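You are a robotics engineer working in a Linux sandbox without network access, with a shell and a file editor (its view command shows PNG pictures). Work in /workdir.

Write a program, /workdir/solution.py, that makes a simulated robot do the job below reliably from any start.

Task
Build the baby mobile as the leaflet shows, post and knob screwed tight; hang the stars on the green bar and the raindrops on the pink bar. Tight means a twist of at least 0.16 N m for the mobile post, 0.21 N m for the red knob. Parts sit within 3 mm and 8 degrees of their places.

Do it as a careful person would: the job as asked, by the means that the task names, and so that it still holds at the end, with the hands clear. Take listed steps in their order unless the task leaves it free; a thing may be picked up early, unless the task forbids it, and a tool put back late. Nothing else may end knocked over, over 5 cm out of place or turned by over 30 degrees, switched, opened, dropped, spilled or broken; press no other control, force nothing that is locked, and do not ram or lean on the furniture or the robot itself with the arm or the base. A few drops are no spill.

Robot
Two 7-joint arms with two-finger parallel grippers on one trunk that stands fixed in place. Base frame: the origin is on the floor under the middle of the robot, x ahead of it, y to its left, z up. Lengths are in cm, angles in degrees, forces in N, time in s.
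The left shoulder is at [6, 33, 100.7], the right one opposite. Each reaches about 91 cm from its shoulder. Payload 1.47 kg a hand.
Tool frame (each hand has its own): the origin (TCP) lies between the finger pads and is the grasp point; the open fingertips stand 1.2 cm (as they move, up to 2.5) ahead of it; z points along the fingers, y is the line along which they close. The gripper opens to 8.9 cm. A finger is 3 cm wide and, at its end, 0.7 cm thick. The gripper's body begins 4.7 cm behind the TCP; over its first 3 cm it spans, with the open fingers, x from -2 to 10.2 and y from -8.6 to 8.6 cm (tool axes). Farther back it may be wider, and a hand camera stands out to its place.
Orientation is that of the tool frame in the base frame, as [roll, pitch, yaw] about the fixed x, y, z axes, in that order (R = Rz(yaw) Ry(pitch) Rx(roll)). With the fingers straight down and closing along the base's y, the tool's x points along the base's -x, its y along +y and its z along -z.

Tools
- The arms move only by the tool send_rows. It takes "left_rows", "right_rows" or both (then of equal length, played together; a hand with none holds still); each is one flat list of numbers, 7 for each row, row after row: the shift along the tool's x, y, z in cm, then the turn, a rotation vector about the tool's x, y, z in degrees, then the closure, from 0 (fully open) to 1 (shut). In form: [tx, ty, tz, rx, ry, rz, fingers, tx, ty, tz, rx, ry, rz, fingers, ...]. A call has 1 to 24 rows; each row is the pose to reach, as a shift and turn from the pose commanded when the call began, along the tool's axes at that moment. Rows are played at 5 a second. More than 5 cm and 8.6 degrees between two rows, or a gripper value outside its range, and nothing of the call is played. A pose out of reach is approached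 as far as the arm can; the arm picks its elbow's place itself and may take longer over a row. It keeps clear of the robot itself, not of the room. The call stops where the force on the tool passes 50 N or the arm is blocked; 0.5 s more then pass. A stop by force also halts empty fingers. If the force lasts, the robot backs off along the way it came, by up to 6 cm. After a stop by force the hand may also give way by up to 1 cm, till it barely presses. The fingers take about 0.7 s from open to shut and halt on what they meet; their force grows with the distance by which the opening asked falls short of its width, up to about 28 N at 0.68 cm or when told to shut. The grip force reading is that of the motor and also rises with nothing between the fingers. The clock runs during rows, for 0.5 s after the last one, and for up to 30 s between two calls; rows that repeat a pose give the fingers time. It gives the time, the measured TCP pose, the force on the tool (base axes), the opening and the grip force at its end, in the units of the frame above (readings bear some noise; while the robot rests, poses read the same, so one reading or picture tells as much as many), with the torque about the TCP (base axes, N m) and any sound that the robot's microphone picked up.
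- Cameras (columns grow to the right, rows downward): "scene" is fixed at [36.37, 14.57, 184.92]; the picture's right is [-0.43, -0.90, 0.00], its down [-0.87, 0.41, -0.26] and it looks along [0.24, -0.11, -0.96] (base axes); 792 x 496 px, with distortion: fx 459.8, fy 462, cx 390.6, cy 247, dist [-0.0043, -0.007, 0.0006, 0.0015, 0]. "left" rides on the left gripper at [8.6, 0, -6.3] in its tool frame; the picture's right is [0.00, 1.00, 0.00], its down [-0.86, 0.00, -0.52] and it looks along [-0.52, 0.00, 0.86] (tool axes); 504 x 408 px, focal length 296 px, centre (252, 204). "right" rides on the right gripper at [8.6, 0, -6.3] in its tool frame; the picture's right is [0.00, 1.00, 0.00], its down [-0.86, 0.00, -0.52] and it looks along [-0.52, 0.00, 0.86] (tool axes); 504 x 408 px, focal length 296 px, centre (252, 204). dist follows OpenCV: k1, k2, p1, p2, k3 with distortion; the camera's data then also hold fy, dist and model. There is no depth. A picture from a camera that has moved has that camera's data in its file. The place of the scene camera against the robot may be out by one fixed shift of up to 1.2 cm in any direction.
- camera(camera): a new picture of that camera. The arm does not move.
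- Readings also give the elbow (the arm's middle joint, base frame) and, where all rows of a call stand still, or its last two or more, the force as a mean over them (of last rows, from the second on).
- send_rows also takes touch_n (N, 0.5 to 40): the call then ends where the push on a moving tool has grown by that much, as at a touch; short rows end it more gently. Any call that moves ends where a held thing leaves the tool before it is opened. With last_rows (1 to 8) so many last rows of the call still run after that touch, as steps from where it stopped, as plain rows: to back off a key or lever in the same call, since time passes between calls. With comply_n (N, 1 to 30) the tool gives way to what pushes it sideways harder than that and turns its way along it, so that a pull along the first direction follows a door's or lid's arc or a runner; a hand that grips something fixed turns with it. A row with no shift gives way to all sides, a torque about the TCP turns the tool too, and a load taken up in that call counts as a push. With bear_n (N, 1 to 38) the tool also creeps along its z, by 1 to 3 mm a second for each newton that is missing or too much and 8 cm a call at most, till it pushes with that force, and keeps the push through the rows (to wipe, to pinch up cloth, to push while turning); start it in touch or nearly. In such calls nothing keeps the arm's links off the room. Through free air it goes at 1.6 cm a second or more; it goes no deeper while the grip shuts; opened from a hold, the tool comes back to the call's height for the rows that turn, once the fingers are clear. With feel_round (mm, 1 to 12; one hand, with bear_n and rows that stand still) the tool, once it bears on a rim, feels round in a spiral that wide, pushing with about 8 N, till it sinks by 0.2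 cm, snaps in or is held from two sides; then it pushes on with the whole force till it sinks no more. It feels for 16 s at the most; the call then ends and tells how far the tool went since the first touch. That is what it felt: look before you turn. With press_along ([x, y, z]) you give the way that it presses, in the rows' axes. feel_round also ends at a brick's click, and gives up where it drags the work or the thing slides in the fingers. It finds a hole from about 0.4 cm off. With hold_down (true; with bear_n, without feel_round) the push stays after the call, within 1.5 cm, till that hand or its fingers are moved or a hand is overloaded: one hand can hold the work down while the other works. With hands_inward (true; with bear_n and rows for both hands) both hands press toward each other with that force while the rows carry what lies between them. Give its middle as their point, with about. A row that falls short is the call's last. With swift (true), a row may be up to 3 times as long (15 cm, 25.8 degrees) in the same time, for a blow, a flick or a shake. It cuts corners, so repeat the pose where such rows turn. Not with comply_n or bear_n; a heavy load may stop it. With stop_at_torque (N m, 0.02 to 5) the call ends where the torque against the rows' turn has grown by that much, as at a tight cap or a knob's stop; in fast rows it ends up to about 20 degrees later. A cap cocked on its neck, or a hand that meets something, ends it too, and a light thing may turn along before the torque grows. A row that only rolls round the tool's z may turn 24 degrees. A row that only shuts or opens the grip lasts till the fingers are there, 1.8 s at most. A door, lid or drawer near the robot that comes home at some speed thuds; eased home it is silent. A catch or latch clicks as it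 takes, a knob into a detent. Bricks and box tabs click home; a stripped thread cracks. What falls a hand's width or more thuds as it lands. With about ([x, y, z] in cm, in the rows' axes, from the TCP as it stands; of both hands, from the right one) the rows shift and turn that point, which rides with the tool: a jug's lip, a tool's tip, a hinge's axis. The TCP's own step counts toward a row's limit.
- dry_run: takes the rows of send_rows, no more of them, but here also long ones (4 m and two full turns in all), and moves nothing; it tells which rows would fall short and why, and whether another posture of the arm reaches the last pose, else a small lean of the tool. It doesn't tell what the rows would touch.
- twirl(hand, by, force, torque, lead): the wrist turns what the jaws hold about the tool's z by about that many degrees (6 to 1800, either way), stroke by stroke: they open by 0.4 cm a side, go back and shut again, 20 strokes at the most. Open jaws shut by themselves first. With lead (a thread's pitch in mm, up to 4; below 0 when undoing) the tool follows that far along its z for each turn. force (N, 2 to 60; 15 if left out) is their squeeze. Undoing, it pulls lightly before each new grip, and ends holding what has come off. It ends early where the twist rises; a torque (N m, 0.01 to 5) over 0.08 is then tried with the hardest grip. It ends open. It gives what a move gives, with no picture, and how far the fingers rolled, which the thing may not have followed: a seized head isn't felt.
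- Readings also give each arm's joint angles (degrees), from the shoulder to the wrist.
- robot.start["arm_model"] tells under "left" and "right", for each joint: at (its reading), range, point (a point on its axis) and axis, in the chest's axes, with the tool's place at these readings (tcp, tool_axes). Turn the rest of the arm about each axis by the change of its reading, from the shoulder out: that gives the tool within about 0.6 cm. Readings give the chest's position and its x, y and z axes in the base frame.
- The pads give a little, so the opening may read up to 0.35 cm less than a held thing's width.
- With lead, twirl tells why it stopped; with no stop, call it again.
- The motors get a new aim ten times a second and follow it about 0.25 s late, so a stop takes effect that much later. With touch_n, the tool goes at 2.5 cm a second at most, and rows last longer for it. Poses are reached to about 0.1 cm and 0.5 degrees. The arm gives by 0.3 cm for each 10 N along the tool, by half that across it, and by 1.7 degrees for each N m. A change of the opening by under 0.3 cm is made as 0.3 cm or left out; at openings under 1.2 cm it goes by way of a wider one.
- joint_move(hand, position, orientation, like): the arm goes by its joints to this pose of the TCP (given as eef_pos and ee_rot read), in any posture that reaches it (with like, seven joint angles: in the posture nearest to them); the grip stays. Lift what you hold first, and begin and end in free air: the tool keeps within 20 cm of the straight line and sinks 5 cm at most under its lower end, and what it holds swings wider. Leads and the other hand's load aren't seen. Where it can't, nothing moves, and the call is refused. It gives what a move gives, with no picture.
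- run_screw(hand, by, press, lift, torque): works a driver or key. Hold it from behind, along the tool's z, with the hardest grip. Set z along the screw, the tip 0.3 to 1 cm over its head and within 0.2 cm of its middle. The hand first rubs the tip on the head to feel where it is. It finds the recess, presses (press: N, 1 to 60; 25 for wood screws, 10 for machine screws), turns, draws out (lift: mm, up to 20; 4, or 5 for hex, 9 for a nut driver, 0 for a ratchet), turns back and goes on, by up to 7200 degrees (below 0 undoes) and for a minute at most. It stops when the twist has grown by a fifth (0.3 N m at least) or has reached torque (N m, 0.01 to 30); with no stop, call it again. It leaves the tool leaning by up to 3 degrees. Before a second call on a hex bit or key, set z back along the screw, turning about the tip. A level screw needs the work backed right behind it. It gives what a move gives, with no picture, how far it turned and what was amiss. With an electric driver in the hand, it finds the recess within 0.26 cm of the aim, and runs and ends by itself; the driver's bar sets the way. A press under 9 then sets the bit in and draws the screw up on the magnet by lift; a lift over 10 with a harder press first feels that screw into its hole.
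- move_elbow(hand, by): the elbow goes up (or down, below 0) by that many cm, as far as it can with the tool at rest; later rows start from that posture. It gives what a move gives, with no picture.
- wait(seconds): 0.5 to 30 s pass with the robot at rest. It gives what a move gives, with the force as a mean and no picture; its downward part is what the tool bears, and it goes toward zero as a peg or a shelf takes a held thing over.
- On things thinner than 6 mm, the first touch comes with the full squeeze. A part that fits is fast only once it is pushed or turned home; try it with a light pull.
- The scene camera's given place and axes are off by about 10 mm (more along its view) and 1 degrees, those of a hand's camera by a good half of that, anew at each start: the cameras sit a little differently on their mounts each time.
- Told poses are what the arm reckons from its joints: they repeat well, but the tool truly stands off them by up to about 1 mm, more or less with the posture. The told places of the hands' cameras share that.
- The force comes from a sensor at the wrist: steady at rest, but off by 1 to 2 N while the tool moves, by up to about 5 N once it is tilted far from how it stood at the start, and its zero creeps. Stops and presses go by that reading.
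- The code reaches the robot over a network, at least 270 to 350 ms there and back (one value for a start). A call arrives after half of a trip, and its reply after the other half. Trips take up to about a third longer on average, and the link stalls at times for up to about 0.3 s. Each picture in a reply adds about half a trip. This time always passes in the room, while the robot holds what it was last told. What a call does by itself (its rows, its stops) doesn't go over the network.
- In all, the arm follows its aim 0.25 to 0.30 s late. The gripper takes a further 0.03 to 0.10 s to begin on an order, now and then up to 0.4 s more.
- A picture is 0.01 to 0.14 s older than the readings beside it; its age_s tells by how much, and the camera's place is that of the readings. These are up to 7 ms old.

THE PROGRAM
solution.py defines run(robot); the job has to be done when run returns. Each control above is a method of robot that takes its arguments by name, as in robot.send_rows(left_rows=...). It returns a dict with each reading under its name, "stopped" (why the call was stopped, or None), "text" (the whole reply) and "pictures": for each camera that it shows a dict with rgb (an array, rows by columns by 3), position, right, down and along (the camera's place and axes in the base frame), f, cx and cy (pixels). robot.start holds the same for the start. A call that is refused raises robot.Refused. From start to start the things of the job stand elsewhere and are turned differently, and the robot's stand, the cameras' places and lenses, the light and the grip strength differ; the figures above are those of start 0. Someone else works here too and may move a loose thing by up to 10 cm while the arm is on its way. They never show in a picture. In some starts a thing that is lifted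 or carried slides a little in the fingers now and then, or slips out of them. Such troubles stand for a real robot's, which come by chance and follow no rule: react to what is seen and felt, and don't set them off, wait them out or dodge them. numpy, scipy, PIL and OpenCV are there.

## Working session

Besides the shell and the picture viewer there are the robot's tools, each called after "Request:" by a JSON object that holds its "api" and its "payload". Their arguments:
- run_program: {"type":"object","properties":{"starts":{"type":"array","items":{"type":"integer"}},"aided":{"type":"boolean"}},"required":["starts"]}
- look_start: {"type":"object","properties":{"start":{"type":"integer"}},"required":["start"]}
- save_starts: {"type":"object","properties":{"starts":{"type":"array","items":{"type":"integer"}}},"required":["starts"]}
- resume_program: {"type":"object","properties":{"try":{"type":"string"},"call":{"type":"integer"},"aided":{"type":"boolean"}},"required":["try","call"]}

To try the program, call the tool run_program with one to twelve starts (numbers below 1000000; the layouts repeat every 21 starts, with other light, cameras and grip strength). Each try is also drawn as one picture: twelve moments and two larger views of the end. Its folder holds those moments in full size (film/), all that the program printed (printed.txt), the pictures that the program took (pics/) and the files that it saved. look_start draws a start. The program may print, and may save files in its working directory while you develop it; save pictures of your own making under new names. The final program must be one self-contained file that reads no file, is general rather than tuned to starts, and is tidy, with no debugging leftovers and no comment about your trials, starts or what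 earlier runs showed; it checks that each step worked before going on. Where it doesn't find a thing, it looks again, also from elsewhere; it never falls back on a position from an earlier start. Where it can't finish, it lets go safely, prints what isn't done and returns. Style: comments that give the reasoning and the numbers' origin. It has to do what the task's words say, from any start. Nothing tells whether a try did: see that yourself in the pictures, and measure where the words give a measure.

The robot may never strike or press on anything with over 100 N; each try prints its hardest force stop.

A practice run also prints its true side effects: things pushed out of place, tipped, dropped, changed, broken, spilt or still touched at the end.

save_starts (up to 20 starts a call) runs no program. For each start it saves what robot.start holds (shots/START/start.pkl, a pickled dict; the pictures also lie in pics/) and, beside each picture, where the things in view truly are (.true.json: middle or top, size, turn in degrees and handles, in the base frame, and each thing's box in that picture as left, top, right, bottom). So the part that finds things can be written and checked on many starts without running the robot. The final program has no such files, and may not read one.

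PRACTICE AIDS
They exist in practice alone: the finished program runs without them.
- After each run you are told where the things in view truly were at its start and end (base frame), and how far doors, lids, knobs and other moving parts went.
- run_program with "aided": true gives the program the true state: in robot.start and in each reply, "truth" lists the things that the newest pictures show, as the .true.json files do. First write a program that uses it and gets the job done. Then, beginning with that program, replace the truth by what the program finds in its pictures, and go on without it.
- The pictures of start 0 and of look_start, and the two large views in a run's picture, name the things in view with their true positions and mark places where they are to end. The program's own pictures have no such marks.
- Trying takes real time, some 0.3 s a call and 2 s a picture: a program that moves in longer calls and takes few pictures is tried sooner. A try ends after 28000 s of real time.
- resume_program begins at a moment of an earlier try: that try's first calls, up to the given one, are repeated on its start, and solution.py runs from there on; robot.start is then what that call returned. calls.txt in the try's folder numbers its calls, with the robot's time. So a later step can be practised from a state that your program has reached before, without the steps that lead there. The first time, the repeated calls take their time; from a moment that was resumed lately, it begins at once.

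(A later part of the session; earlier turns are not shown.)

```bash
cd /workdir; head -c 29000 m/6_job.py
```

```text
# ---------------------------------------------------------------- building the mobile

# Each part's height over its seat when its hole first meets the stud below it.
MEETS = {POST: 1.3, DRUM: 5.8, GREEN: 2.8, PINK: 2.0, KNOB: 1.2}
PITCH = 0.125  # of both threads, as for M8
STIFF = 0.09   # a twist that tells of the seat; a running thread takes about 0.03 N m
STUD = 26.8, 0.74  # the TCP's height that keeps the fingertips over the bars, and the stud's width
ATTEMPTS = 15


def top_hold(shape):
    """The TCP's height on the axis of a screw, and the screw's width there."""
    holds = on_axis(holds_of(shape)).dearer(0)
    return holds.poses[0, 2, 3], holds.widths[0]


class Job(Handling):
    """The leaflet's steps. Each can be begun again from whatever a failed attempt has left."""

    def add_to_mobile(self, part, seat, colour=None):
        self.mobile.shape = self.mobile.shape.plus(part.shape, seat, colour)
        self.bodies.remove(part)

    def remove_from_mobile(self, part):
        hung, self.hung = self.hung, {}
        self.mobile.shape = Shape('wood', [p for p in self.mobile.shape.pieces if p.colour != 'mask'])
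        self.bodies += hung
        part.pose, part.sure = self.mobile.pose @ hung.pop(part), False
        for other, seat in hung.items():
            self.book(other, seat)

    def sites(self):
        """Places for the foot where the builder can work upright over the mobile."""
        sites = grid(100, 1) + TABLE * Z
        # Only if the table stands far off may the foot's rim overhang its edge, by 1.5 cm at most.
        sites = sites[self.off_table(sites) < -6]
        excess = (np.maximum(level_distance(sites, self.builder.chain.shoulder) - NEAR, 0)
                  + 0.9 * np.maximum(self.off_table(sites) + 7.5, 0))
        return sites[excess < excess.min() + 0.3]

    def lanes(self, sites):
        """For each other thing and each site: whether it is in the foot's way, and their gap there."""
        lanes = np.linspace(place(self.mobile.pose) + 0 * sites, sites, 15)[..., :2]
        gaps = np.array([cKDTree(carry(body.pose, body.shape.skin)[:, :2]).query(lanes)[0]
                         for body in self.others(self.mobile)]) - 7.55
        # A part that lies close by the foot now is no hindrance if the foot leaves it behind.
        return gaps.min(1) < np.minimum(0.8, gaps[:, 0] - 0.1), gaps[:, -1]

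    def place_foot(self):
        """Slides the foot by its stud to one of the sites."""
        foot, shoulder, sites = self.mobile, self.builder.chain.shoulder, self.sites()
        for _ in range(12):
            if not foot.sure:
                self.find(foot)
            here = place(foot.pose)
            if level_distance(here, shoulder) < max(NEAR + 2, level_distance(sites, shoulder).max() + 1):
                return
            blocks, gaps = self.lanes(sites)
            best = (level_distance(sites, here) / 5 + 4 * blocks.sum(0)
                    + (ramp(gaps, 6, 0) * ~blocks).sum(0)).argmin()
            lane = shift(np.linspace(0 * here, sites[best] - here, 5)) @ foot.pose
            if blocks[:, best].any():
                self.clear_away(self.others(foot)[blocks[:, best].argmax()],
                                [foot.at(pose) for pose in lane], lane[-1])
            else:
                self.slide_foot(lane)
        raise Trouble('the foot stays out of reach')

    def make_room(self):
        """Moves the parts that the growing mobile would shut off."""
        for part in self.others(self.leaflet, self.mobile, self.post):
            for arms in [[self.user(part)]] + 4 * [self.arms]:  # if need be, it is handed on later
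                room = Room(self.others(part) + [Body('mobile', ENVELOPE, self.mobile.pose)])
                if self.handy(part, arms, room):
                    break
                self.clear_away(part, [], self.mobile.pose)

    def slide_foot(self, lane):
        foot, room, options = self.mobile, Room(self.others(self.mobile)), []
        for arm in self.arms:
            holds = holds_of(FOOT)
            for pose in lane[::2]:
                holds = usable(arm, room, pose, 0 * Z, holds)
            options.append((arm, holds))
        if not cheapest(options):
            raise Trouble('no hand reaches the stud of the foot')
        arm, holds = cheapest(options)
        self.take(arm, foot, holds)
        way = (place(lane[-1]) - place(arm.pose @ foot.pose)) * (X + Y)
        if norm(way - place(lane[-1]) + place(lane[0])) < 1:  # else it was moved, and the lane is void
            arm.feel(shift(way) @ arm.pose, 0.5, 12)
        self.sight(foot, [self.release(arm)])

    def sight_mobile(self, views):
        """Measures the mobile; it is sought round its place if it is not there."""
        mobile, hiding = self.mobile, self.hiding(self.mobile)
        result, = fit([mobile], [STANDING], views, hiding)
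        if result.support < CLOSE:
            self.believe(mobile, self.sought(mobile, views[-1:], hiding, mobile.middle))
            raise Trouble('the mobile is not where it was')
        # A lean of the fit comes from the camera's error; the top, which is nearest, is what counts.
        top = mobile.shape.corners[:, 2].max() * Z
        mobile.pose = frame(Z, result.body.pose[:3, 0], carry(result.body.pose, top[None])[0] - top)

    def bring(self, arm, goal):
        """Takes the held part to its way in, and measures both it and the mobile from there.

        The part hides its own place, so the hand looks from a little to each side. The post, wood
        like the foot, only stands out against the table.
        """
        self.mobile.pose[2, 3] = TABLE
        entry = self.mobile.pose[:3, :3] @ goal.entry
        station = shift(entry) @ self.mobile.pose @ goal.seat @ inverse(arm.held.pose)
        side = unit(np.cross(entry, place(station @ arm.camera.told) - place(station @ arm.held.pose)))
        room, views = Room(self.others()), []
        for sign in (1, -1):
            peeks = shift(np.outer((11, 8) * (arm.held is self.post) + (3.5, 2, 0), sign * side)) @ station
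            free = (arm.strain(peeks) < 6) & (arm.clearance(room, peeks, arm.chain.solve(peeks)[0]) > 1)
            self.go(arm, peeks[free.argmax() if free.any() else -1])
            views.append(arm.look())
        if not self.check_grip(arm, views[-1]):
            raise Trouble(f'the {arm.held.name} sits oddly in the fingers')
        self.sight_mobile(views)

    def over_seat(self, part, seat, height, offset=(0, 0, 0)):
        """The tool pose that holds the part at that height over its seat, off by (x, y, twist)."""
        x, y, twist = offset
        return shift((x, y, height)) @ self.mobile.pose @ seat @ turn(twist * Z) @ inverse(part.pose)

    def height_over(self, part, seat):
        pose = part.holder.pose @ part.pose if part.holder else part.pose
        return pose[2, 3] - (self.mobile.pose @ seat)[2, 3]

    def lower(self, arm, part, seat, home=0.3):
        """Lowers the part over the stud or the post till it rests less than home over its seat.

        The mobile tips at about 2 N sideways, so a part that misses the stud is lifted and tried
        again beside that spot. Once round the stud, it is rubbed into its 0.5 mm of play.
        """
        self.mobile.pose[2, 3] = TABLE
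        meets, offset = MEETS[part.shape], np.zeros(3)
        arm.settle(self.over_seat(part, seat, meets + 0.8))
        idle, height, tries, rubs = arm.force, meets, 0, 0
        while tries < 36 and rubs < 10:
            if height > meets - 0.25:
                # A sunflower's seeds cover a disc evenly; a thread is caught from 0.8 mm off.
                offset = 0.07 * tries ** 0.5 * toward(137.5 * tries)
                if tries:
                    arm.settle(self.over_seat(part, seat, meets + 0.3, offset))
                caught = arm.feel(self.over_seat(part, seat, meets - 0.4, offset), 0.07, 2.5)
                tries += 1
            else:
                self.rub(arm, part, seat, offset, rubs)
                offset = offset + 0.05 * (arm.force - idle) * (X + Y)  # the post pushes it to the middle
                caught, rubs = False, rubs + 1
            if not caught and not arm.feel(self.over_seat(part, seat, -0.6, offset), 0.12, 2.5):
                arm.line(self.over_seat(part, seat, meets, offset), 1.5)
                raise Trouble(f'the {part.name} met nothing')
            height = self.height_over(part, seat)
            if height > meets + 0.15:  # it has slid down between the pads
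                part.pose = shift((meets - height) * arm.pose[2, :3]) @ part.pose
            # Below the last edge, a part is only held askew and settles once it is let go.
            if height < home or rubs > 2 and height < 0.5:
                return
        arm.line(self.over_seat(part, seat, meets + 1, offset), 0.5)
        part.sure = False  # it may be held the wrong way round, so it is to be put down and taken anew
        raise Trouble(f'the {part.name} catches on the post')

    def rub(self, arm, part, seat, offset, number):
        """Spirals out and in again with a little twist, under a push that no bar swings from."""
        height, reach = self.height_over(part, seat), (0.3, 0.2, 0.4)[number % 3]
        spiral = [reach * np.sin(k * np.pi / 24) ** 0.7 * toward(35 * k + 100 * number)
                  + 1.5 * np.sin(k * np.pi / 4) * Z for k in range(1, 24)] + [0 * Z]
        arm.send([self.over_seat(part, seat, height, offset + each) for each in spiral],
                 bear_n=2.5, press_along=(-arm.pose[2, :3]).tolist())
        arm.line(shift(0.12 * Z) @ arm.pose)

    def misfit(self, part, seat, views, slack):
        """The part's pose in its seat's frame as the views show it, or None if it is not there.

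        Mobile and part are fitted in the same views, so the camera's error drops out.
        """
        mobile, others = self.mobile, self.others(self.mobile, part)
        whole = Body('mobile', mobile.shape.plus(part.shape, seat, 'mask'), mobile.pose)
        pose = fit([whole], [STANDING], views, others)[0].body.pose
        result, = fit([part.at(pose @ seat)], [slack], views, others + [mobile.at(pose)])
        return inverse(pose @ seat) @ result.body.pose if result.support > CLOSE else None

    def on_seat(self, part, seat, views):
        """The post centres a part, so only its height and its lean can be wrong."""
        error = self.misfit(part, seat, views, (0.03, 0.03, 1, 3, 3, 3))
        return error is not None and abs(error[2, 3]) < 0.4 and angle_between(error[:3, 2], Z) < 4

    def on_post(self, part, height):
        """Whether a loose part is round the mobile's axis, at most that high over its seat."""
        return (not part.holder and level_distance(place(part.pose), place(self.mobile.pose)) < 0.6
                and abs(self.height_over(part, PLACES[part.shape][0])) < height)

    def locate_both(self, part):
        for body in (self.mobile, part):
            if not body.sure and not body.holder:
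                self.find(body)

    def stack(self, part):
        """Puts the drum or a bar over the post."""
        self.locate_both(part)
        seat, entry = PLACES[part.shape][0], (MEETS[part.shape] + 1.5) * Z
        if self.on_post(part, 0.4) and (part is self.drum or part.pose[2, 2] > 0):
            views = self.inspect(part.middle)  # it has fallen into its place
        else:
            if part is not self.drum and part.pose[2, 2] * (-1 if part.holder else 1) < -0.4:
                self.turn_over(part)
            spins = turns(Z, (0, 180) if part is self.pink else range(0, 360, 30))
            goals = [Goal(seat @ spin, entry, (part is self.green) * self.crowding(spin)) for spin in spins]
            arm, goal = self.fetch(part, Errand([self.builder], goals))
            self.bring(arm, goal)
            self.lower(arm, part, goal.seat)
            views = [self.release(arm)]
        if part is self.green:  # from now on the green bar gives the mobile its heading
            self.mobile.pose = frame(Z, part.pose[:3, 0], place(self.mobile.pose))
        if not self.on_seat(part, seat, views):
            part.sure = False
            raise Trouble(f'the {part.name} is not on its seat')
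        self.add_to_mobile(part, seat)

    def crowding(self, spin):
        """A price for pegs that would stand out over the parts that are stacked next."""
        pegs = carry(self.mobile.pose @ spin, 13.8 * np.array([X, Y, -X, -Y]))
        return sum(3 * ramp(level_distance(pegs, body.middle).min(), 12, 4)
                   for body in (self.pink, self.knob) if body.pose is not None)

    # ------------------------------------------------------------ the two screws

    def screw(self, part, torque):
        self.locate_both(part)
        if not (self.on_post(part, MEETS[part.shape] - 0.35) and part.pose[2, 2] > 0.99):
            self.start_thread(part)
        self.tighten(part, torque)
        self.add_to_mobile(part, PLACES[part.shape][0])

    def start_thread(self, part):
        """Sets the post or the knob on its stud and turns it till the thread has taken it."""
        seat, meets = PLACES[part.shape][0], MEETS[part.shape]
        goals = [Goal(seat @ spin, (meets + 1.5) * Z, 0) for spin in SPINS[::3]]
        arm, goal = self.fetch(part, Errand([self.builder], goals, on_axis))
        # The part is round, so the wrist may begin far back and have a long stroke before it.
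        roll = -arm.outward * arm.chain.solve(self.over_seat(part, goal.seat, 0)[None])[0][0, 6]
        goal = goal._replace(seat=goal.seat @ turn((roll + 100) * Z))
        self.bring(arm, goal)
        self.lower(arm, part, goal.seat, meets - 0.4)
        stroke = [swing(arm.pose, place(self.mobile.pose), -angle * Z) for angle in range(8, 161, 8)]
        arm.send(stroke, bear_n=5, press_along=(-arm.pose[2, :3]).tolist())
        if not -0.2 < self.height_over(part, seat) < meets - 0.35:
            raise Trouble(f'the thread did not take the {part.name}')
        arm.unload()
        arm.let_go(2.5)

    def hover(self, point, width):
        """Opens the builder's fingers over a point; views from opposite sides cancel each other's error."""
        arm = self.builder
        arm.fingers(width + SPARE)
        self.go(arm, arm.upright(point + 3.5 * Z, 40))
        views = [arm.look()]
        arm.roll_to(arm.pose @ turn(-180 * Z), -180)
        return views + [arm.look()]

    def tighten(self, part, torque):
        """Turns a screw, stroke by stroke, till the wrist has felt more than that twist."""
        arm, seat = self.builder, PLACES[part.shape][0]
        over, width = top_hold(part.shape)
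        views = self.hover(place(part.pose) + over * Z, width)
        if not self.believe(part, fit([part], [UPRIGHT], views, self.hiding(part))[0]):
            part.sure = self.mobile.sure = False
            raise Trouble(f'the {part.name} is not where it was')
        self.mobile.pose[:2, 3] = carry(part.pose, over * Z[None])[0, :2]
        height, rolled, twists = max(self.height_over(part, seat), 0), 0, []
        for _ in range(16):
            start = arm.upright(place(self.mobile.pose @ seat) + (over + height) * Z, -140)
            if rolled:
                arm.roll_to(start, -rolled)
            else:
                arm.approach(start)
            # A push keeps the foot from turning, but uses up some of the pads' hold; if the twist
            # falls short, more push and less are tried by turns.
            rolled, twist = self.stroke(part, (5, 8, 3)[len(twists) % 3], torque + 0.07)
            height = max(height - PITCH * rolled / 360, 0)
            twists += [twist] if twist > STIFF else []
            # The reading is good to 0.02 N m. A weak grip may not give all of the margin aimed at.
            if max(twists, default=0) > torque + (0.07 if len(twists) < 3 else 0.03):
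                break
        else:
            raise Trouble(f'the {part.name} does not get tight')
        arm.let_go(BACK)
        views = self.hover(place(self.mobile.pose @ seat) + over * Z, width)
        if part is self.knob:  # the bars may have turned along
            self.believe(self.mobile, self.turned(self.mobile.pose, views, self.others(self.mobile)))
        if not self.on_seat(part, seat, views):
            raise Trouble(f'the {part.name} is tight but not on its seat')

    def stroke(self, part, push, enough):
        """Grips a screw, turns it and lets go; returns the angle and the highest twist read.

        The pads slip at about 0.3 N m and would then roll the mobile sideways. So the hand turns
        fast only while the thread runs freely; else by steps of 4 degrees, each adding 0.06 N m.
        """
        arm, width = self.builder, top_hold(part.shape)[1]
        idle, weight, top = arm.torque[2], arm.force[2], arm.pose[2, 3]
        rolled, twists, steps = 0, [0], 4
        held = arm.grip(width)
        while held and rolled < (290 if steps else 230) and max(twists) < enough:
            before = arm.pose
            if steps:
                stopped = arm.send(before @ turns(Z, (2, 4)), bear_n=push)
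                twists.append(arm.torque[2] - idle)
            else:
                stopped = arm.send(before @ turns(Z, (15, 30, 45, 60)), bear_n=push, stop_at_torque=STIFF)
            steps = 4 if stopped or arm.torque[2] - idle > STIFF else max(steps - 1, 0)
            rolled += rotation_vector(inverse(before) @ arm.pose)[2]
            held = arm.gap > width - 0.5
            # Slipping pads also sink, and must not come to rub on the bar under the knob.
            if np.greater(twists, STIFF).sum() > 8 or top - arm.pose[2, 3] > 0.45:
                break
        if not held:
            part.sure = self.mobile.sure = False
            raise Trouble(f'the {part.name} is not between the fingers')
        # The arm has given 0.03 cm for each newton, and would lurch if let go under that load.
        arm.send([arm.pose @ shift(-0.03 * (arm.force[2] - weight) * Z)])
        arm.fingers(width + SPARE)
        return rolled, max(twists)

    # ------------------------------------------------------------ the ornaments

    def turn_mobile(self, angle):
        """Turns the whole mobile clockwise, so that neither thread comes loose.

        It goes in portions, since after half a turn the two ends of a bar could not be told apart.
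        """
        for _ in range(6):
            if angle < 10:
                return
            before = self.mobile.pose
            self.move_mobile(angle / np.ceil(angle / 151))
            angle += rotation_vector(inverse(before) @ self.mobile.pose)[2]
        raise Trouble('the mobile does not turn')

    def move_mobile(self, angle, way=0 * X):
        """Lifts the mobile by its knob, or else by the post's stud, to turn it and carry it that way."""
        arm, mobile, (over, width) = self.builder, self.mobile, top_hold(KNOB)
        top = PLACES[KNOB][0][2, 3] + over
        if self.knob in self.bodies:
            top, width = STUD
        self.sight_mobile(self.hover(place(mobile.pose) + top * Z, width))
        start = arm.upright(place(mobile.pose) + top * Z, -angle / 2)
        arm.roll_to(shift(3.5 * Z) @ start, 140 - angle / 2)
        arm.approach(start)
        if not arm.grip(width):
            mobile.sure = False
            raise Trouble('the fingers did not get the mobile')
        # A dragged foot would take as much twist as the pads hold, or would tip the mobile.
        lift = 0.6 + norm(way) / 25
        arm.line(shift(lift * Z) @ start, 0.15)
        # It starts and stops gently, so that the ornaments do not swing.
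        ease = (1 - np.cos(np.linspace(0, np.pi, 25)[1:])) / 2
        arm.send(shift(np.outer(ease, way)) @ arm.pose @ turns(Z, angle * ease))
        arm.feel(shift((start[2, 3] - 0.1 - arm.pose[2, 3]) * Z) @ arm.pose, 0.1, 5)
        mobile.pose = shift((place(arm.pose) - place(start)) * (X + Y)) @ mobile.pose
        arm.let_go(BACK)
        # The pads may have slipped, so it has turned by anything up to that angle.
        views = [arm.look()]
        self.believe(mobile, self.turned(mobile.pose @ turn(-angle / 2 * Z), views, self.others(mobile)))
        self.sight_mobile(views)

    def free(self, body):
        """A part that has fallen close by the mobile is freed by carrying the mobile off."""
        here, sites = place(self.mobile.pose), self.sites()
        sites = sites[level_distance(sites, here) < 20]
        if self.post not in self.bodies and 7 < level_distance(body.middle, here) < 22 and len(sites):
            blocks, gaps = self.lanes(sites)
            prices = ramp(gaps, 10, 0).sum(0) + level_distance(sites, here) / 25
            order = np.argsort(prices)
            sites = sites[order[~blocks.any(0)[order]]]
            for site in sites[np.sort(thin(sites, 4))[:8]]:
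                mobile = self.mobile.at(shift(site - here) @ self.mobile.pose)
                if self.handy(body, self.arms, Room(self.others(body, self.mobile) + [mobile])):
                    return self.move_mobile(0, site - here)
        return super().free(body)

    def pegs(self, shape, angle=0):
        """The goals for an ornament, priced for the mobile turned by that angle.

        The ring goes over a free peg's end bead, centred on the peg.
        """
        pose = self.mobile.pose @ turn(-angle * Z)
        return [Goal(shift(PLAY * Z) @ seat, 4.5 * seat[:3, 2],
                     0.5 * self.hazard(place(pose @ seat @ shift(4.5 * Z))))
                for seat in self.free_seats(shape)]

    def choose_ornament(self, loose):
        """The one to hang next, and by how much to turn the mobile for it; None if no turn helps."""
        options = []
        for angle, part in itertools.product(range(0, 271, 30), loose):
            mobile = self.mobile.at(self.mobile.pose @ turn(-angle * Z))
            errand = Errand(self.arms, self.pegs(part.shape, angle))
            plan = self.plan(part, errand, Room(self.others(part, self.mobile) + [mobile]), mobile.pose)
            if plan:
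                options.append((plan[2].prices[0] + 2.5 * (angle > 0) + angle / 200, part, angle))
        return min(options, key=lambda option: option[0], default=(0, loose[0], None))[1:]

    def prepare(self, loose):
        """Turns the mobile, and if need be moves an ornament, so that one can be hung; returns it."""
        for _ in range(6):
            part, angle = self.choose_ornament(loose)
            if angle == 0 or angle and not part.holder:
                self.turn_mobile(angle)
                return part
            if part.holder:
                self.move_aside(part, Errand([part.holder]))
                continue
            if not self.handy(part, self.arms, Room(self.others(part))):
                # Midway between two bars, a hand has the most room to get at it.
                bearing = heading(carry(inverse(self.mobile.pose), part.middle[None])[0])
                self.turn_mobile((55 - bearing) % 90 - 10)
            self.clear_away(part, [], self.mobile.pose)
        raise Trouble(f'there is no way to hang the {part.name}')

    def hang(self, shape):
        """Hangs one more ornament of this kind on its bar."""
        loose = [body for body in self.bodies if body.shape is shape]
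        loose = [body for body in loose if body.holder] or loose
        for part in loose:
            self.locate_both(part)
        for part, goal in itertools.product(loose, self.pegs(shape)):
            seat = shift(-PLAY * Z) @ goal.seat
            if not part.holder and norm(place(part.pose) - place(self.mobile.pose @ seat)) < 1:
                if self.hangs(part, seat, self.inspect(part.middle)):  # it has fallen into its place
                    return self.book(part, seat)
        part = self.prepare(loose)
        arm, goal = self.fetch(part, Errand(self.arms, self.pegs(shape)))
        self.bring(arm, goal)
        seat, home = shift(-PLAY * Z) @ goal.seat, self.over_seat(part, goal.seat, 0)
        outside = shift(self.mobile.pose[:3, :3] @ goal.entry) @ home
        arm.settle(outside)
        if arm.feel(home, 0.2, 2):
            arm.line(outside, 1)
            raise Trouble(f'the {part.name} met the end of its peg')
        self.sight_mobile([arm.look()])
        arm.settle(self.over_seat(part, seat, 0.1))
        # The view along the peg is a poor judge of depth, so a doubt is settled from above.
        if not (self.hangs(part, seat, [self.release(arm)]) or self.hangs(part, seat, self.inspect(part.middle))):
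            part.sure = False
            raise Trouble(f'the {part.name} does not hang in its place')
        self.book(part, seat)

    def hangs(self, part, seat, views):
        """Whether it hangs near the middle of the free peg; gravity sees to the rest."""
        error = self.misfit(part, seat, views, (0.5, 0.5, 0.3, 8, 8, 8))
        return error is not None and norm(error[:2, 3]) < 0.5 and abs(error[2, 3]) < 0.3

    def book(self, part, seat):
        # It may swing, so it is no guide to the mobile's pose; it only hides and hinders.
        self.hung[part] = seat
        self.add_to_mobile(part, seat, 'mask')

    def review(self):
        """Checks with the hands clear that nothing has been knocked off its peg meanwhile."""
        for arm in self.arms:
            self.park(arm)
        view = self.scene()
        for part, seat in list(self.hung.items()):
            pose = self.mobile.pose @ seat
            if view.sample(tint(part.shape.colour, view.rgb), carry(pose, part.shape.skin)).mean() > 0.3:
                continue
            self.remove_from_mobile(part)
            if self.hangs(part, seat, self.inspect(place(pose))):
                self.book(part, seat)
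        while len(self.hung) < 4:
            self.hang(next(body.shape for body in self.bodies if body.shape in (STAR, RAINDROP)))
        for arm in self.arms:
            self.park(arm)

    # ------------------------------------------------------------ when an attempt fails

    def attempt(self, step, *arguments):
        """Tries a step till it works; False if it never does."""
        # A bad picture can leave a fit or a choice with nothing to work on, which numpy refuses.
        setbacks = Trouble, self.robot.Refused, ValueError, IndexError
        for number in range(ATTEMPTS):
            if number % 3 == 2:  # what keeps failing may rest on a wrong belief
                for body in self.others():
                    body.sure = False
            try:
                step(*arguments)
                return True
            except setbacks as setback:
                print(f'Trying again: {setback}.')
            for arm in self.arms:
                with contextlib.suppress(*setbacks):
                    self.withdraw(arm)
        return False

    def withdraw(self, arm):
        """Gets a hand away from whatever it was at."""
        if arm.held is self.mobile:
            arm.unload()
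        if arm.pose[2, 3] > TABLE + 33 or arm.parked:  # well over the finished mobile
            return
        if not arm.held and arm.closure == 1:
            arm.fingers(arm.gap + SPARE)
        ways = [straight(arm.pose, shift(BACK * way) @ arm.pose, 1.0) for way in (Z, -arm.pose[:3, 2])]
        room = Room(self.others())
        best = max(ways[:1] if arm.held else ways, key=lambda poses: arm.leeway(room, poses).mean())
        arm.feel(best[-1], 0.5, 6)

    def give_up(self):
        """Puts down what is held and takes the hands away."""
        def clear():
            for arm in self.arms:
                if arm.held:
                    self.move_aside(arm.held, Errand([arm]))
            for arm in self.arms:
                self.park(arm)

        self.attempt(clear)


def run(robot):
    job = Job(robot)
    steps = [('looking round', job.survey), ('finding the parts', job.find_rest),
             ('placing the foot', job.place_foot), ('making room', job.make_room),
             ('screwing the post tight', job.screw, job.post, 0.16),
             ('stacking the drum', job.stack, job.drum),
             ('stacking the green bar', job.stack, job.green),
             ('stacking the pink bar', job.stack, job.pink),
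             ('screwing the knob tight', job.screw, job.knob, 0.21),
             ('hanging the first star', job.hang, STAR), ('hanging the second star', job.hang, STAR),
             ('hanging the first raindrop', job.hang, RAINDROP),
             ('hanging the second raindrop', job.hang, RAINDROP), ('the last check', job.review)]
    for number, (name, *step) in enumerate(steps):
        if not job.attempt(*step):
            job.give_up()
            print('Not done:', ', '.join(name for name, *_ in steps[number:]) + '.')
            return
        print(f'Done: {name}.')
```

```bash
cd /workdir; tail -c +29001 m/6_job.py; cat m/9_dev.py; cat mk.sh; cat w/ed.py
```

```text
# ================================================================ DEVELOPMENT HOOKS
import pickle as _pk, os as _os, time as _time, traceback as _tb, json as _json, inspect as _insp
np.set_printoptions(precision=2, suppress=True, linewidth=200)
_S = dict(n=0, t=0.0, truth={}, job=None, depth=0)
_CFG = _json.load(open('/workdir/w/cfg.json'))
import builtins as _bi
def print(*a, **k):
    with open('log.txt', 'a') as f: _bi.print(*a, file=f)
def _log(*a): print(f"[{_S['n']} {_S['t']:.0f}s]", *a)
class _Robot:
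    def __init__(s, r):
        s._r, s.start, s.Refused = r, r.start, r.Refused; s._note(r.start)
    def _note(s, rep):
        _S['t'] = rep.get('t', _S['t']) or _S['t']; _S['last'] = rep
        if rep.get('truth'): _S['truth'] = rep['truth']
    def __getattr__(s, name):
        f = getattr(s._r, name)
        def g(**k):
            _S['n'] += 1
            try: rep = f(**k)
            except s.Refused as e:
                _log('REFUSED', name, str(e)[:200]); raise
            s._note(rep)
            snd = [l for l in rep.get('text', '').split('\n') if 'sound' in l.lower() or 'heard' in l.lower()]
            if snd: _log('   SOUND', snd)
            odd = [l for l in rep.get('text', '').split('\n') if l and not l.startswith(('t:', 'left_', 'right_', 'chest', 'left joints', 'right joints', 'stopped', 'truth', 'heard')) and name not in ('camera', 'move_elbow')]
            if odd: _log('   TEXT', name, str(odd)[:400])
            return rep
        return g
def _p(pose):
    r = Rotation.from_matrix(pose[:3, :3]).as_euler('xyz', degrees=True)
    return f"{place(pose)} {np.round(r, 1)}"
def _truth(body):
    key = {'foot': 'foot', 'green bar': 'green', 'pink bar': 'pink'}.get(body.name, body.name)
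    T = [t for t in (_S['truth'] or []) if key in t['name']]
    if not T or body.pose is None: return ''
    pose = body.holder.pose @ body.pose if body.holder else body.pose
    c = carry(pose, (FOOT if key == 'foot' else body.shape).centre[None])[0]
    t = min(T, key=lambda t: norm(np.array(t['centre']) - c))
    return f"err {c - np.array(t['centre'])} tyaw {t['yaw']} ttilt {t.get('tilt')}"
def _wrap(cls, name, before=None, after=None):
    f = getattr(cls, name)
    def g(self, *a, **k):
        if before: before(self, *a, **k)
        t0 = _time.process_time()
        r = f(self, *a, **k)
        if after: after(self, r, *a, **k)
        if _time.process_time() - t0 > 8 and name in ('plan', 'route', 'sought', 'choose_ornament', 'check_grip'): _log('   slow', name, round(_time.process_time() - t0))
        return r
    setattr(cls, name, g)
def _nm(a): return ' '.join(x.name if isinstance(x, Body) else x.side if isinstance(x, Arm) else f'{x:.2f}' if isinstance(x, (int, float)) else '' for x in a)
def _bel(self, r, body, result, sure=True):
    if result is None: _log('  believe', body.name, 'None')
    elif sure or not r or _CFG.get('verbose'): _log('  believe', body.name, r, f'sup {result.support:.2f} n {result.good:.0f}', _p(result.body.pose), 'held' if body.holder else '', _truth(result.body))
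_wrap(Bench, 'believe', after=_bel)
for _n in 'find take clear_away move_aside set_down turn_over push slide_foot bring lower start_thread tighten move_mobile withdraw give_up'.split():
    _wrap(Job, _n, before=lambda self, *a, _n=_n, **k: _log(_n, _nm(a)))
_wrap(Job, 'sight_mobile', after=lambda self, r, v: _log('  mobile', _p(self.mobile.pose), _truth(self.mobile)))
_wrap(Job, 'misfit', after=lambda self, r, part, seat, *a: _log('  misfit', part.name, None if r is None else _p(r), _truth(part.at(self.mobile.pose @ seat))))
_wrap(Job, 'choose_ornament', after=lambda self, r, *a: _log('  choose', r[0].name, r[0].middle, r[1]))
_wrap(Job, 'fetch', after=lambda self, r, body, e: _log('  fetched', r[0].side, 'goal tool', _p(self.over_seat(body, r[1].seat, 0)), 'in hand', _p(body.pose)))
for _n in ('plan', 'sought'): _wrap(Job, _n)
_wrap(Job, 'check_grip', after=lambda self, r, arm, v: _log('  in hand', _p(arm.held.pose), 'first', _p(arm.first_seen), _truth(arm.held)))
cv2.setNumThreads(1)
_wrap(Arm, 'route', after=lambda self, r, goal, *a: r is None and _log('  no route', _p(goal)))
_wrap(Arm, 'grip', after=lambda self, r, w: _log('  grip', self.side, r, f'{self.gap:.2f}/{w}', _S['last'].get(self.side + '_finger_force'), _p(self.pose), 'F', self.force))
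def _snd(self, r, poses, **o):
    if r or 'bear_n' in o:
        h = ''
        if self.held and self.held.shape in PLACES: h = f"h={_S['job'].height_over(self.held, PLACES[self.held.shape][0]):.2f}"
        _log('  send', {k: v for k, v in o.items() if k != 'press_along'}, (r or '')[:50], _p(self.pose), 'F', self.force, 'T', self.torque, h)
_wrap(Arm, 'send', after=_snd)
def _look(self, v):
    if _CFG.get('views'): _dump((v, [b.at(b.pose) for b in _S['job'].bodies if b.pose is not None]), f"view_{_S['n']}.pkl")
_wrap(Arm, 'look', after=_look)
def _named():
    return {k: v for k, v in globals().items() if isinstance(v, (Shape, type)) and getattr(v, '__module__', None) in (Shape.__module__, None) or isinstance(v, Shape)}
class _P(_pk.Pickler):
    def persistent_id(s, o):
        if isinstance(o, _Robot): return 'ROBOT'
        if any(o is f for f in FINGERS): return 'F%d' % [o is f for f in FINGERS].index(True)
        return s.names.get(id(o))
def _dump(o, name):
    with open(name, 'wb') as f:
        p = _P(f); p.names = {id(v): k for k, v in _named().items()}; p.dump(o)
def _load(name, robot=None):
    class U(_pk.Unpickler):
        def persistent_load(s, k): return robot if k == 'ROBOT' else FINGERS[int(k[1])] if k in ('F0', 'F1') else globals()[k]
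    return U(open(name, 'rb')).load()
_attempt = Job.attempt
def _att(self, step, *a):
    _S['job'] = self; _S['step'] = _S.get('step', -1) + 1
    if _S['step'] < _S.get('from', 0): return True
    if _S['step'] > _CFG.get('until', 99): raise SystemExit
    def logged(*a):
        _dump((self, _S['step']), f"state_{_S['n']}.pkl"); _log('=== STEP', _S['step'], step.__name__, _nm(a))
        try: return step(*a)
        except (ValueError, IndexError): _log('TROUBLE BUG', _tb.format_exc()); raise
        except Trouble as e: _log('TROUBLE', e, '<', ' < '.join(f.name for f in _tb.extract_tb(e.__traceback__)[::-1] if f.name not in ('g', 'logged'))); raise
    return _attempt(self, logged, *a)
Job.attempt = _att
_run, _Job = run, Job
def run(robot):
    global Job
    robot = _Robot(robot)
    if _CFG.get('resume') and robot.start.get('t', 0) > 1:
        import glob as _g
        best = None
        for f in _CFG['resume']:
            job, step = _load(f, robot)
            d = sum(norm(place(a.pose) - robot.start[a.side + '_eef_pos']) for a in job.arms)
            if best is None or d < best[0]: best = d, job, step, f
        _, job, _S['from'], f = best
        _S['n'] = int(f.split('_')[-1][:-4]); print('resumed', f, best[0])
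        for a, b in zip(job.arms, job.arms[::-1]): a.read(robot.start); a.chain.neighbour = b.chain.shoulder
        if _CFG.get('exp'):
            _S['job'] = job
            try: exec(open(_CFG['exp']).read(), dict(globals(), job=job, robot=robot))
            except Exception: print(_tb.format_exc())
            return
        class Job(_Job):
            def __new__(cls, r):
                globals()['Job'] = _Job
                return job
    try: _run(robot)
    except SystemExit: pass
    except Exception: print(_tb.format_exc()); _bi.print(_tb.format_exc()[-600:])
    _log('END cpu', round(_time.process_time()))
#!/bin/bash
# mk.sh [final]
cd /workdir
if [ "$1" = final ]; then cat m/[0-8]*.py > solution.py; else cat m/[0-9]*.py > solution.py; fi
OMP_NUM_THREADS=1 python -c "import solution" && wc -l solution.py
def ed(f,*pairs):
    p='/workdir/m/'+f; s=open(p).read()
    for a,b in zip(pairs[::2],pairs[1::2]):
        assert s.count(a)==1,(s.count(a),a)
        s=s.replace(a,b)
    open(p,'w').write(s)
def between(f,a,b,new):
    p='/workdir/m/'+f; s=open(p).read()
    assert s.count(a)==1,(s.count(a),a)
    i=s.index(a); j=s.index(b,i) if b else len(s)
    open(p,'w').write(s[:i]+new+s[j:])
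```

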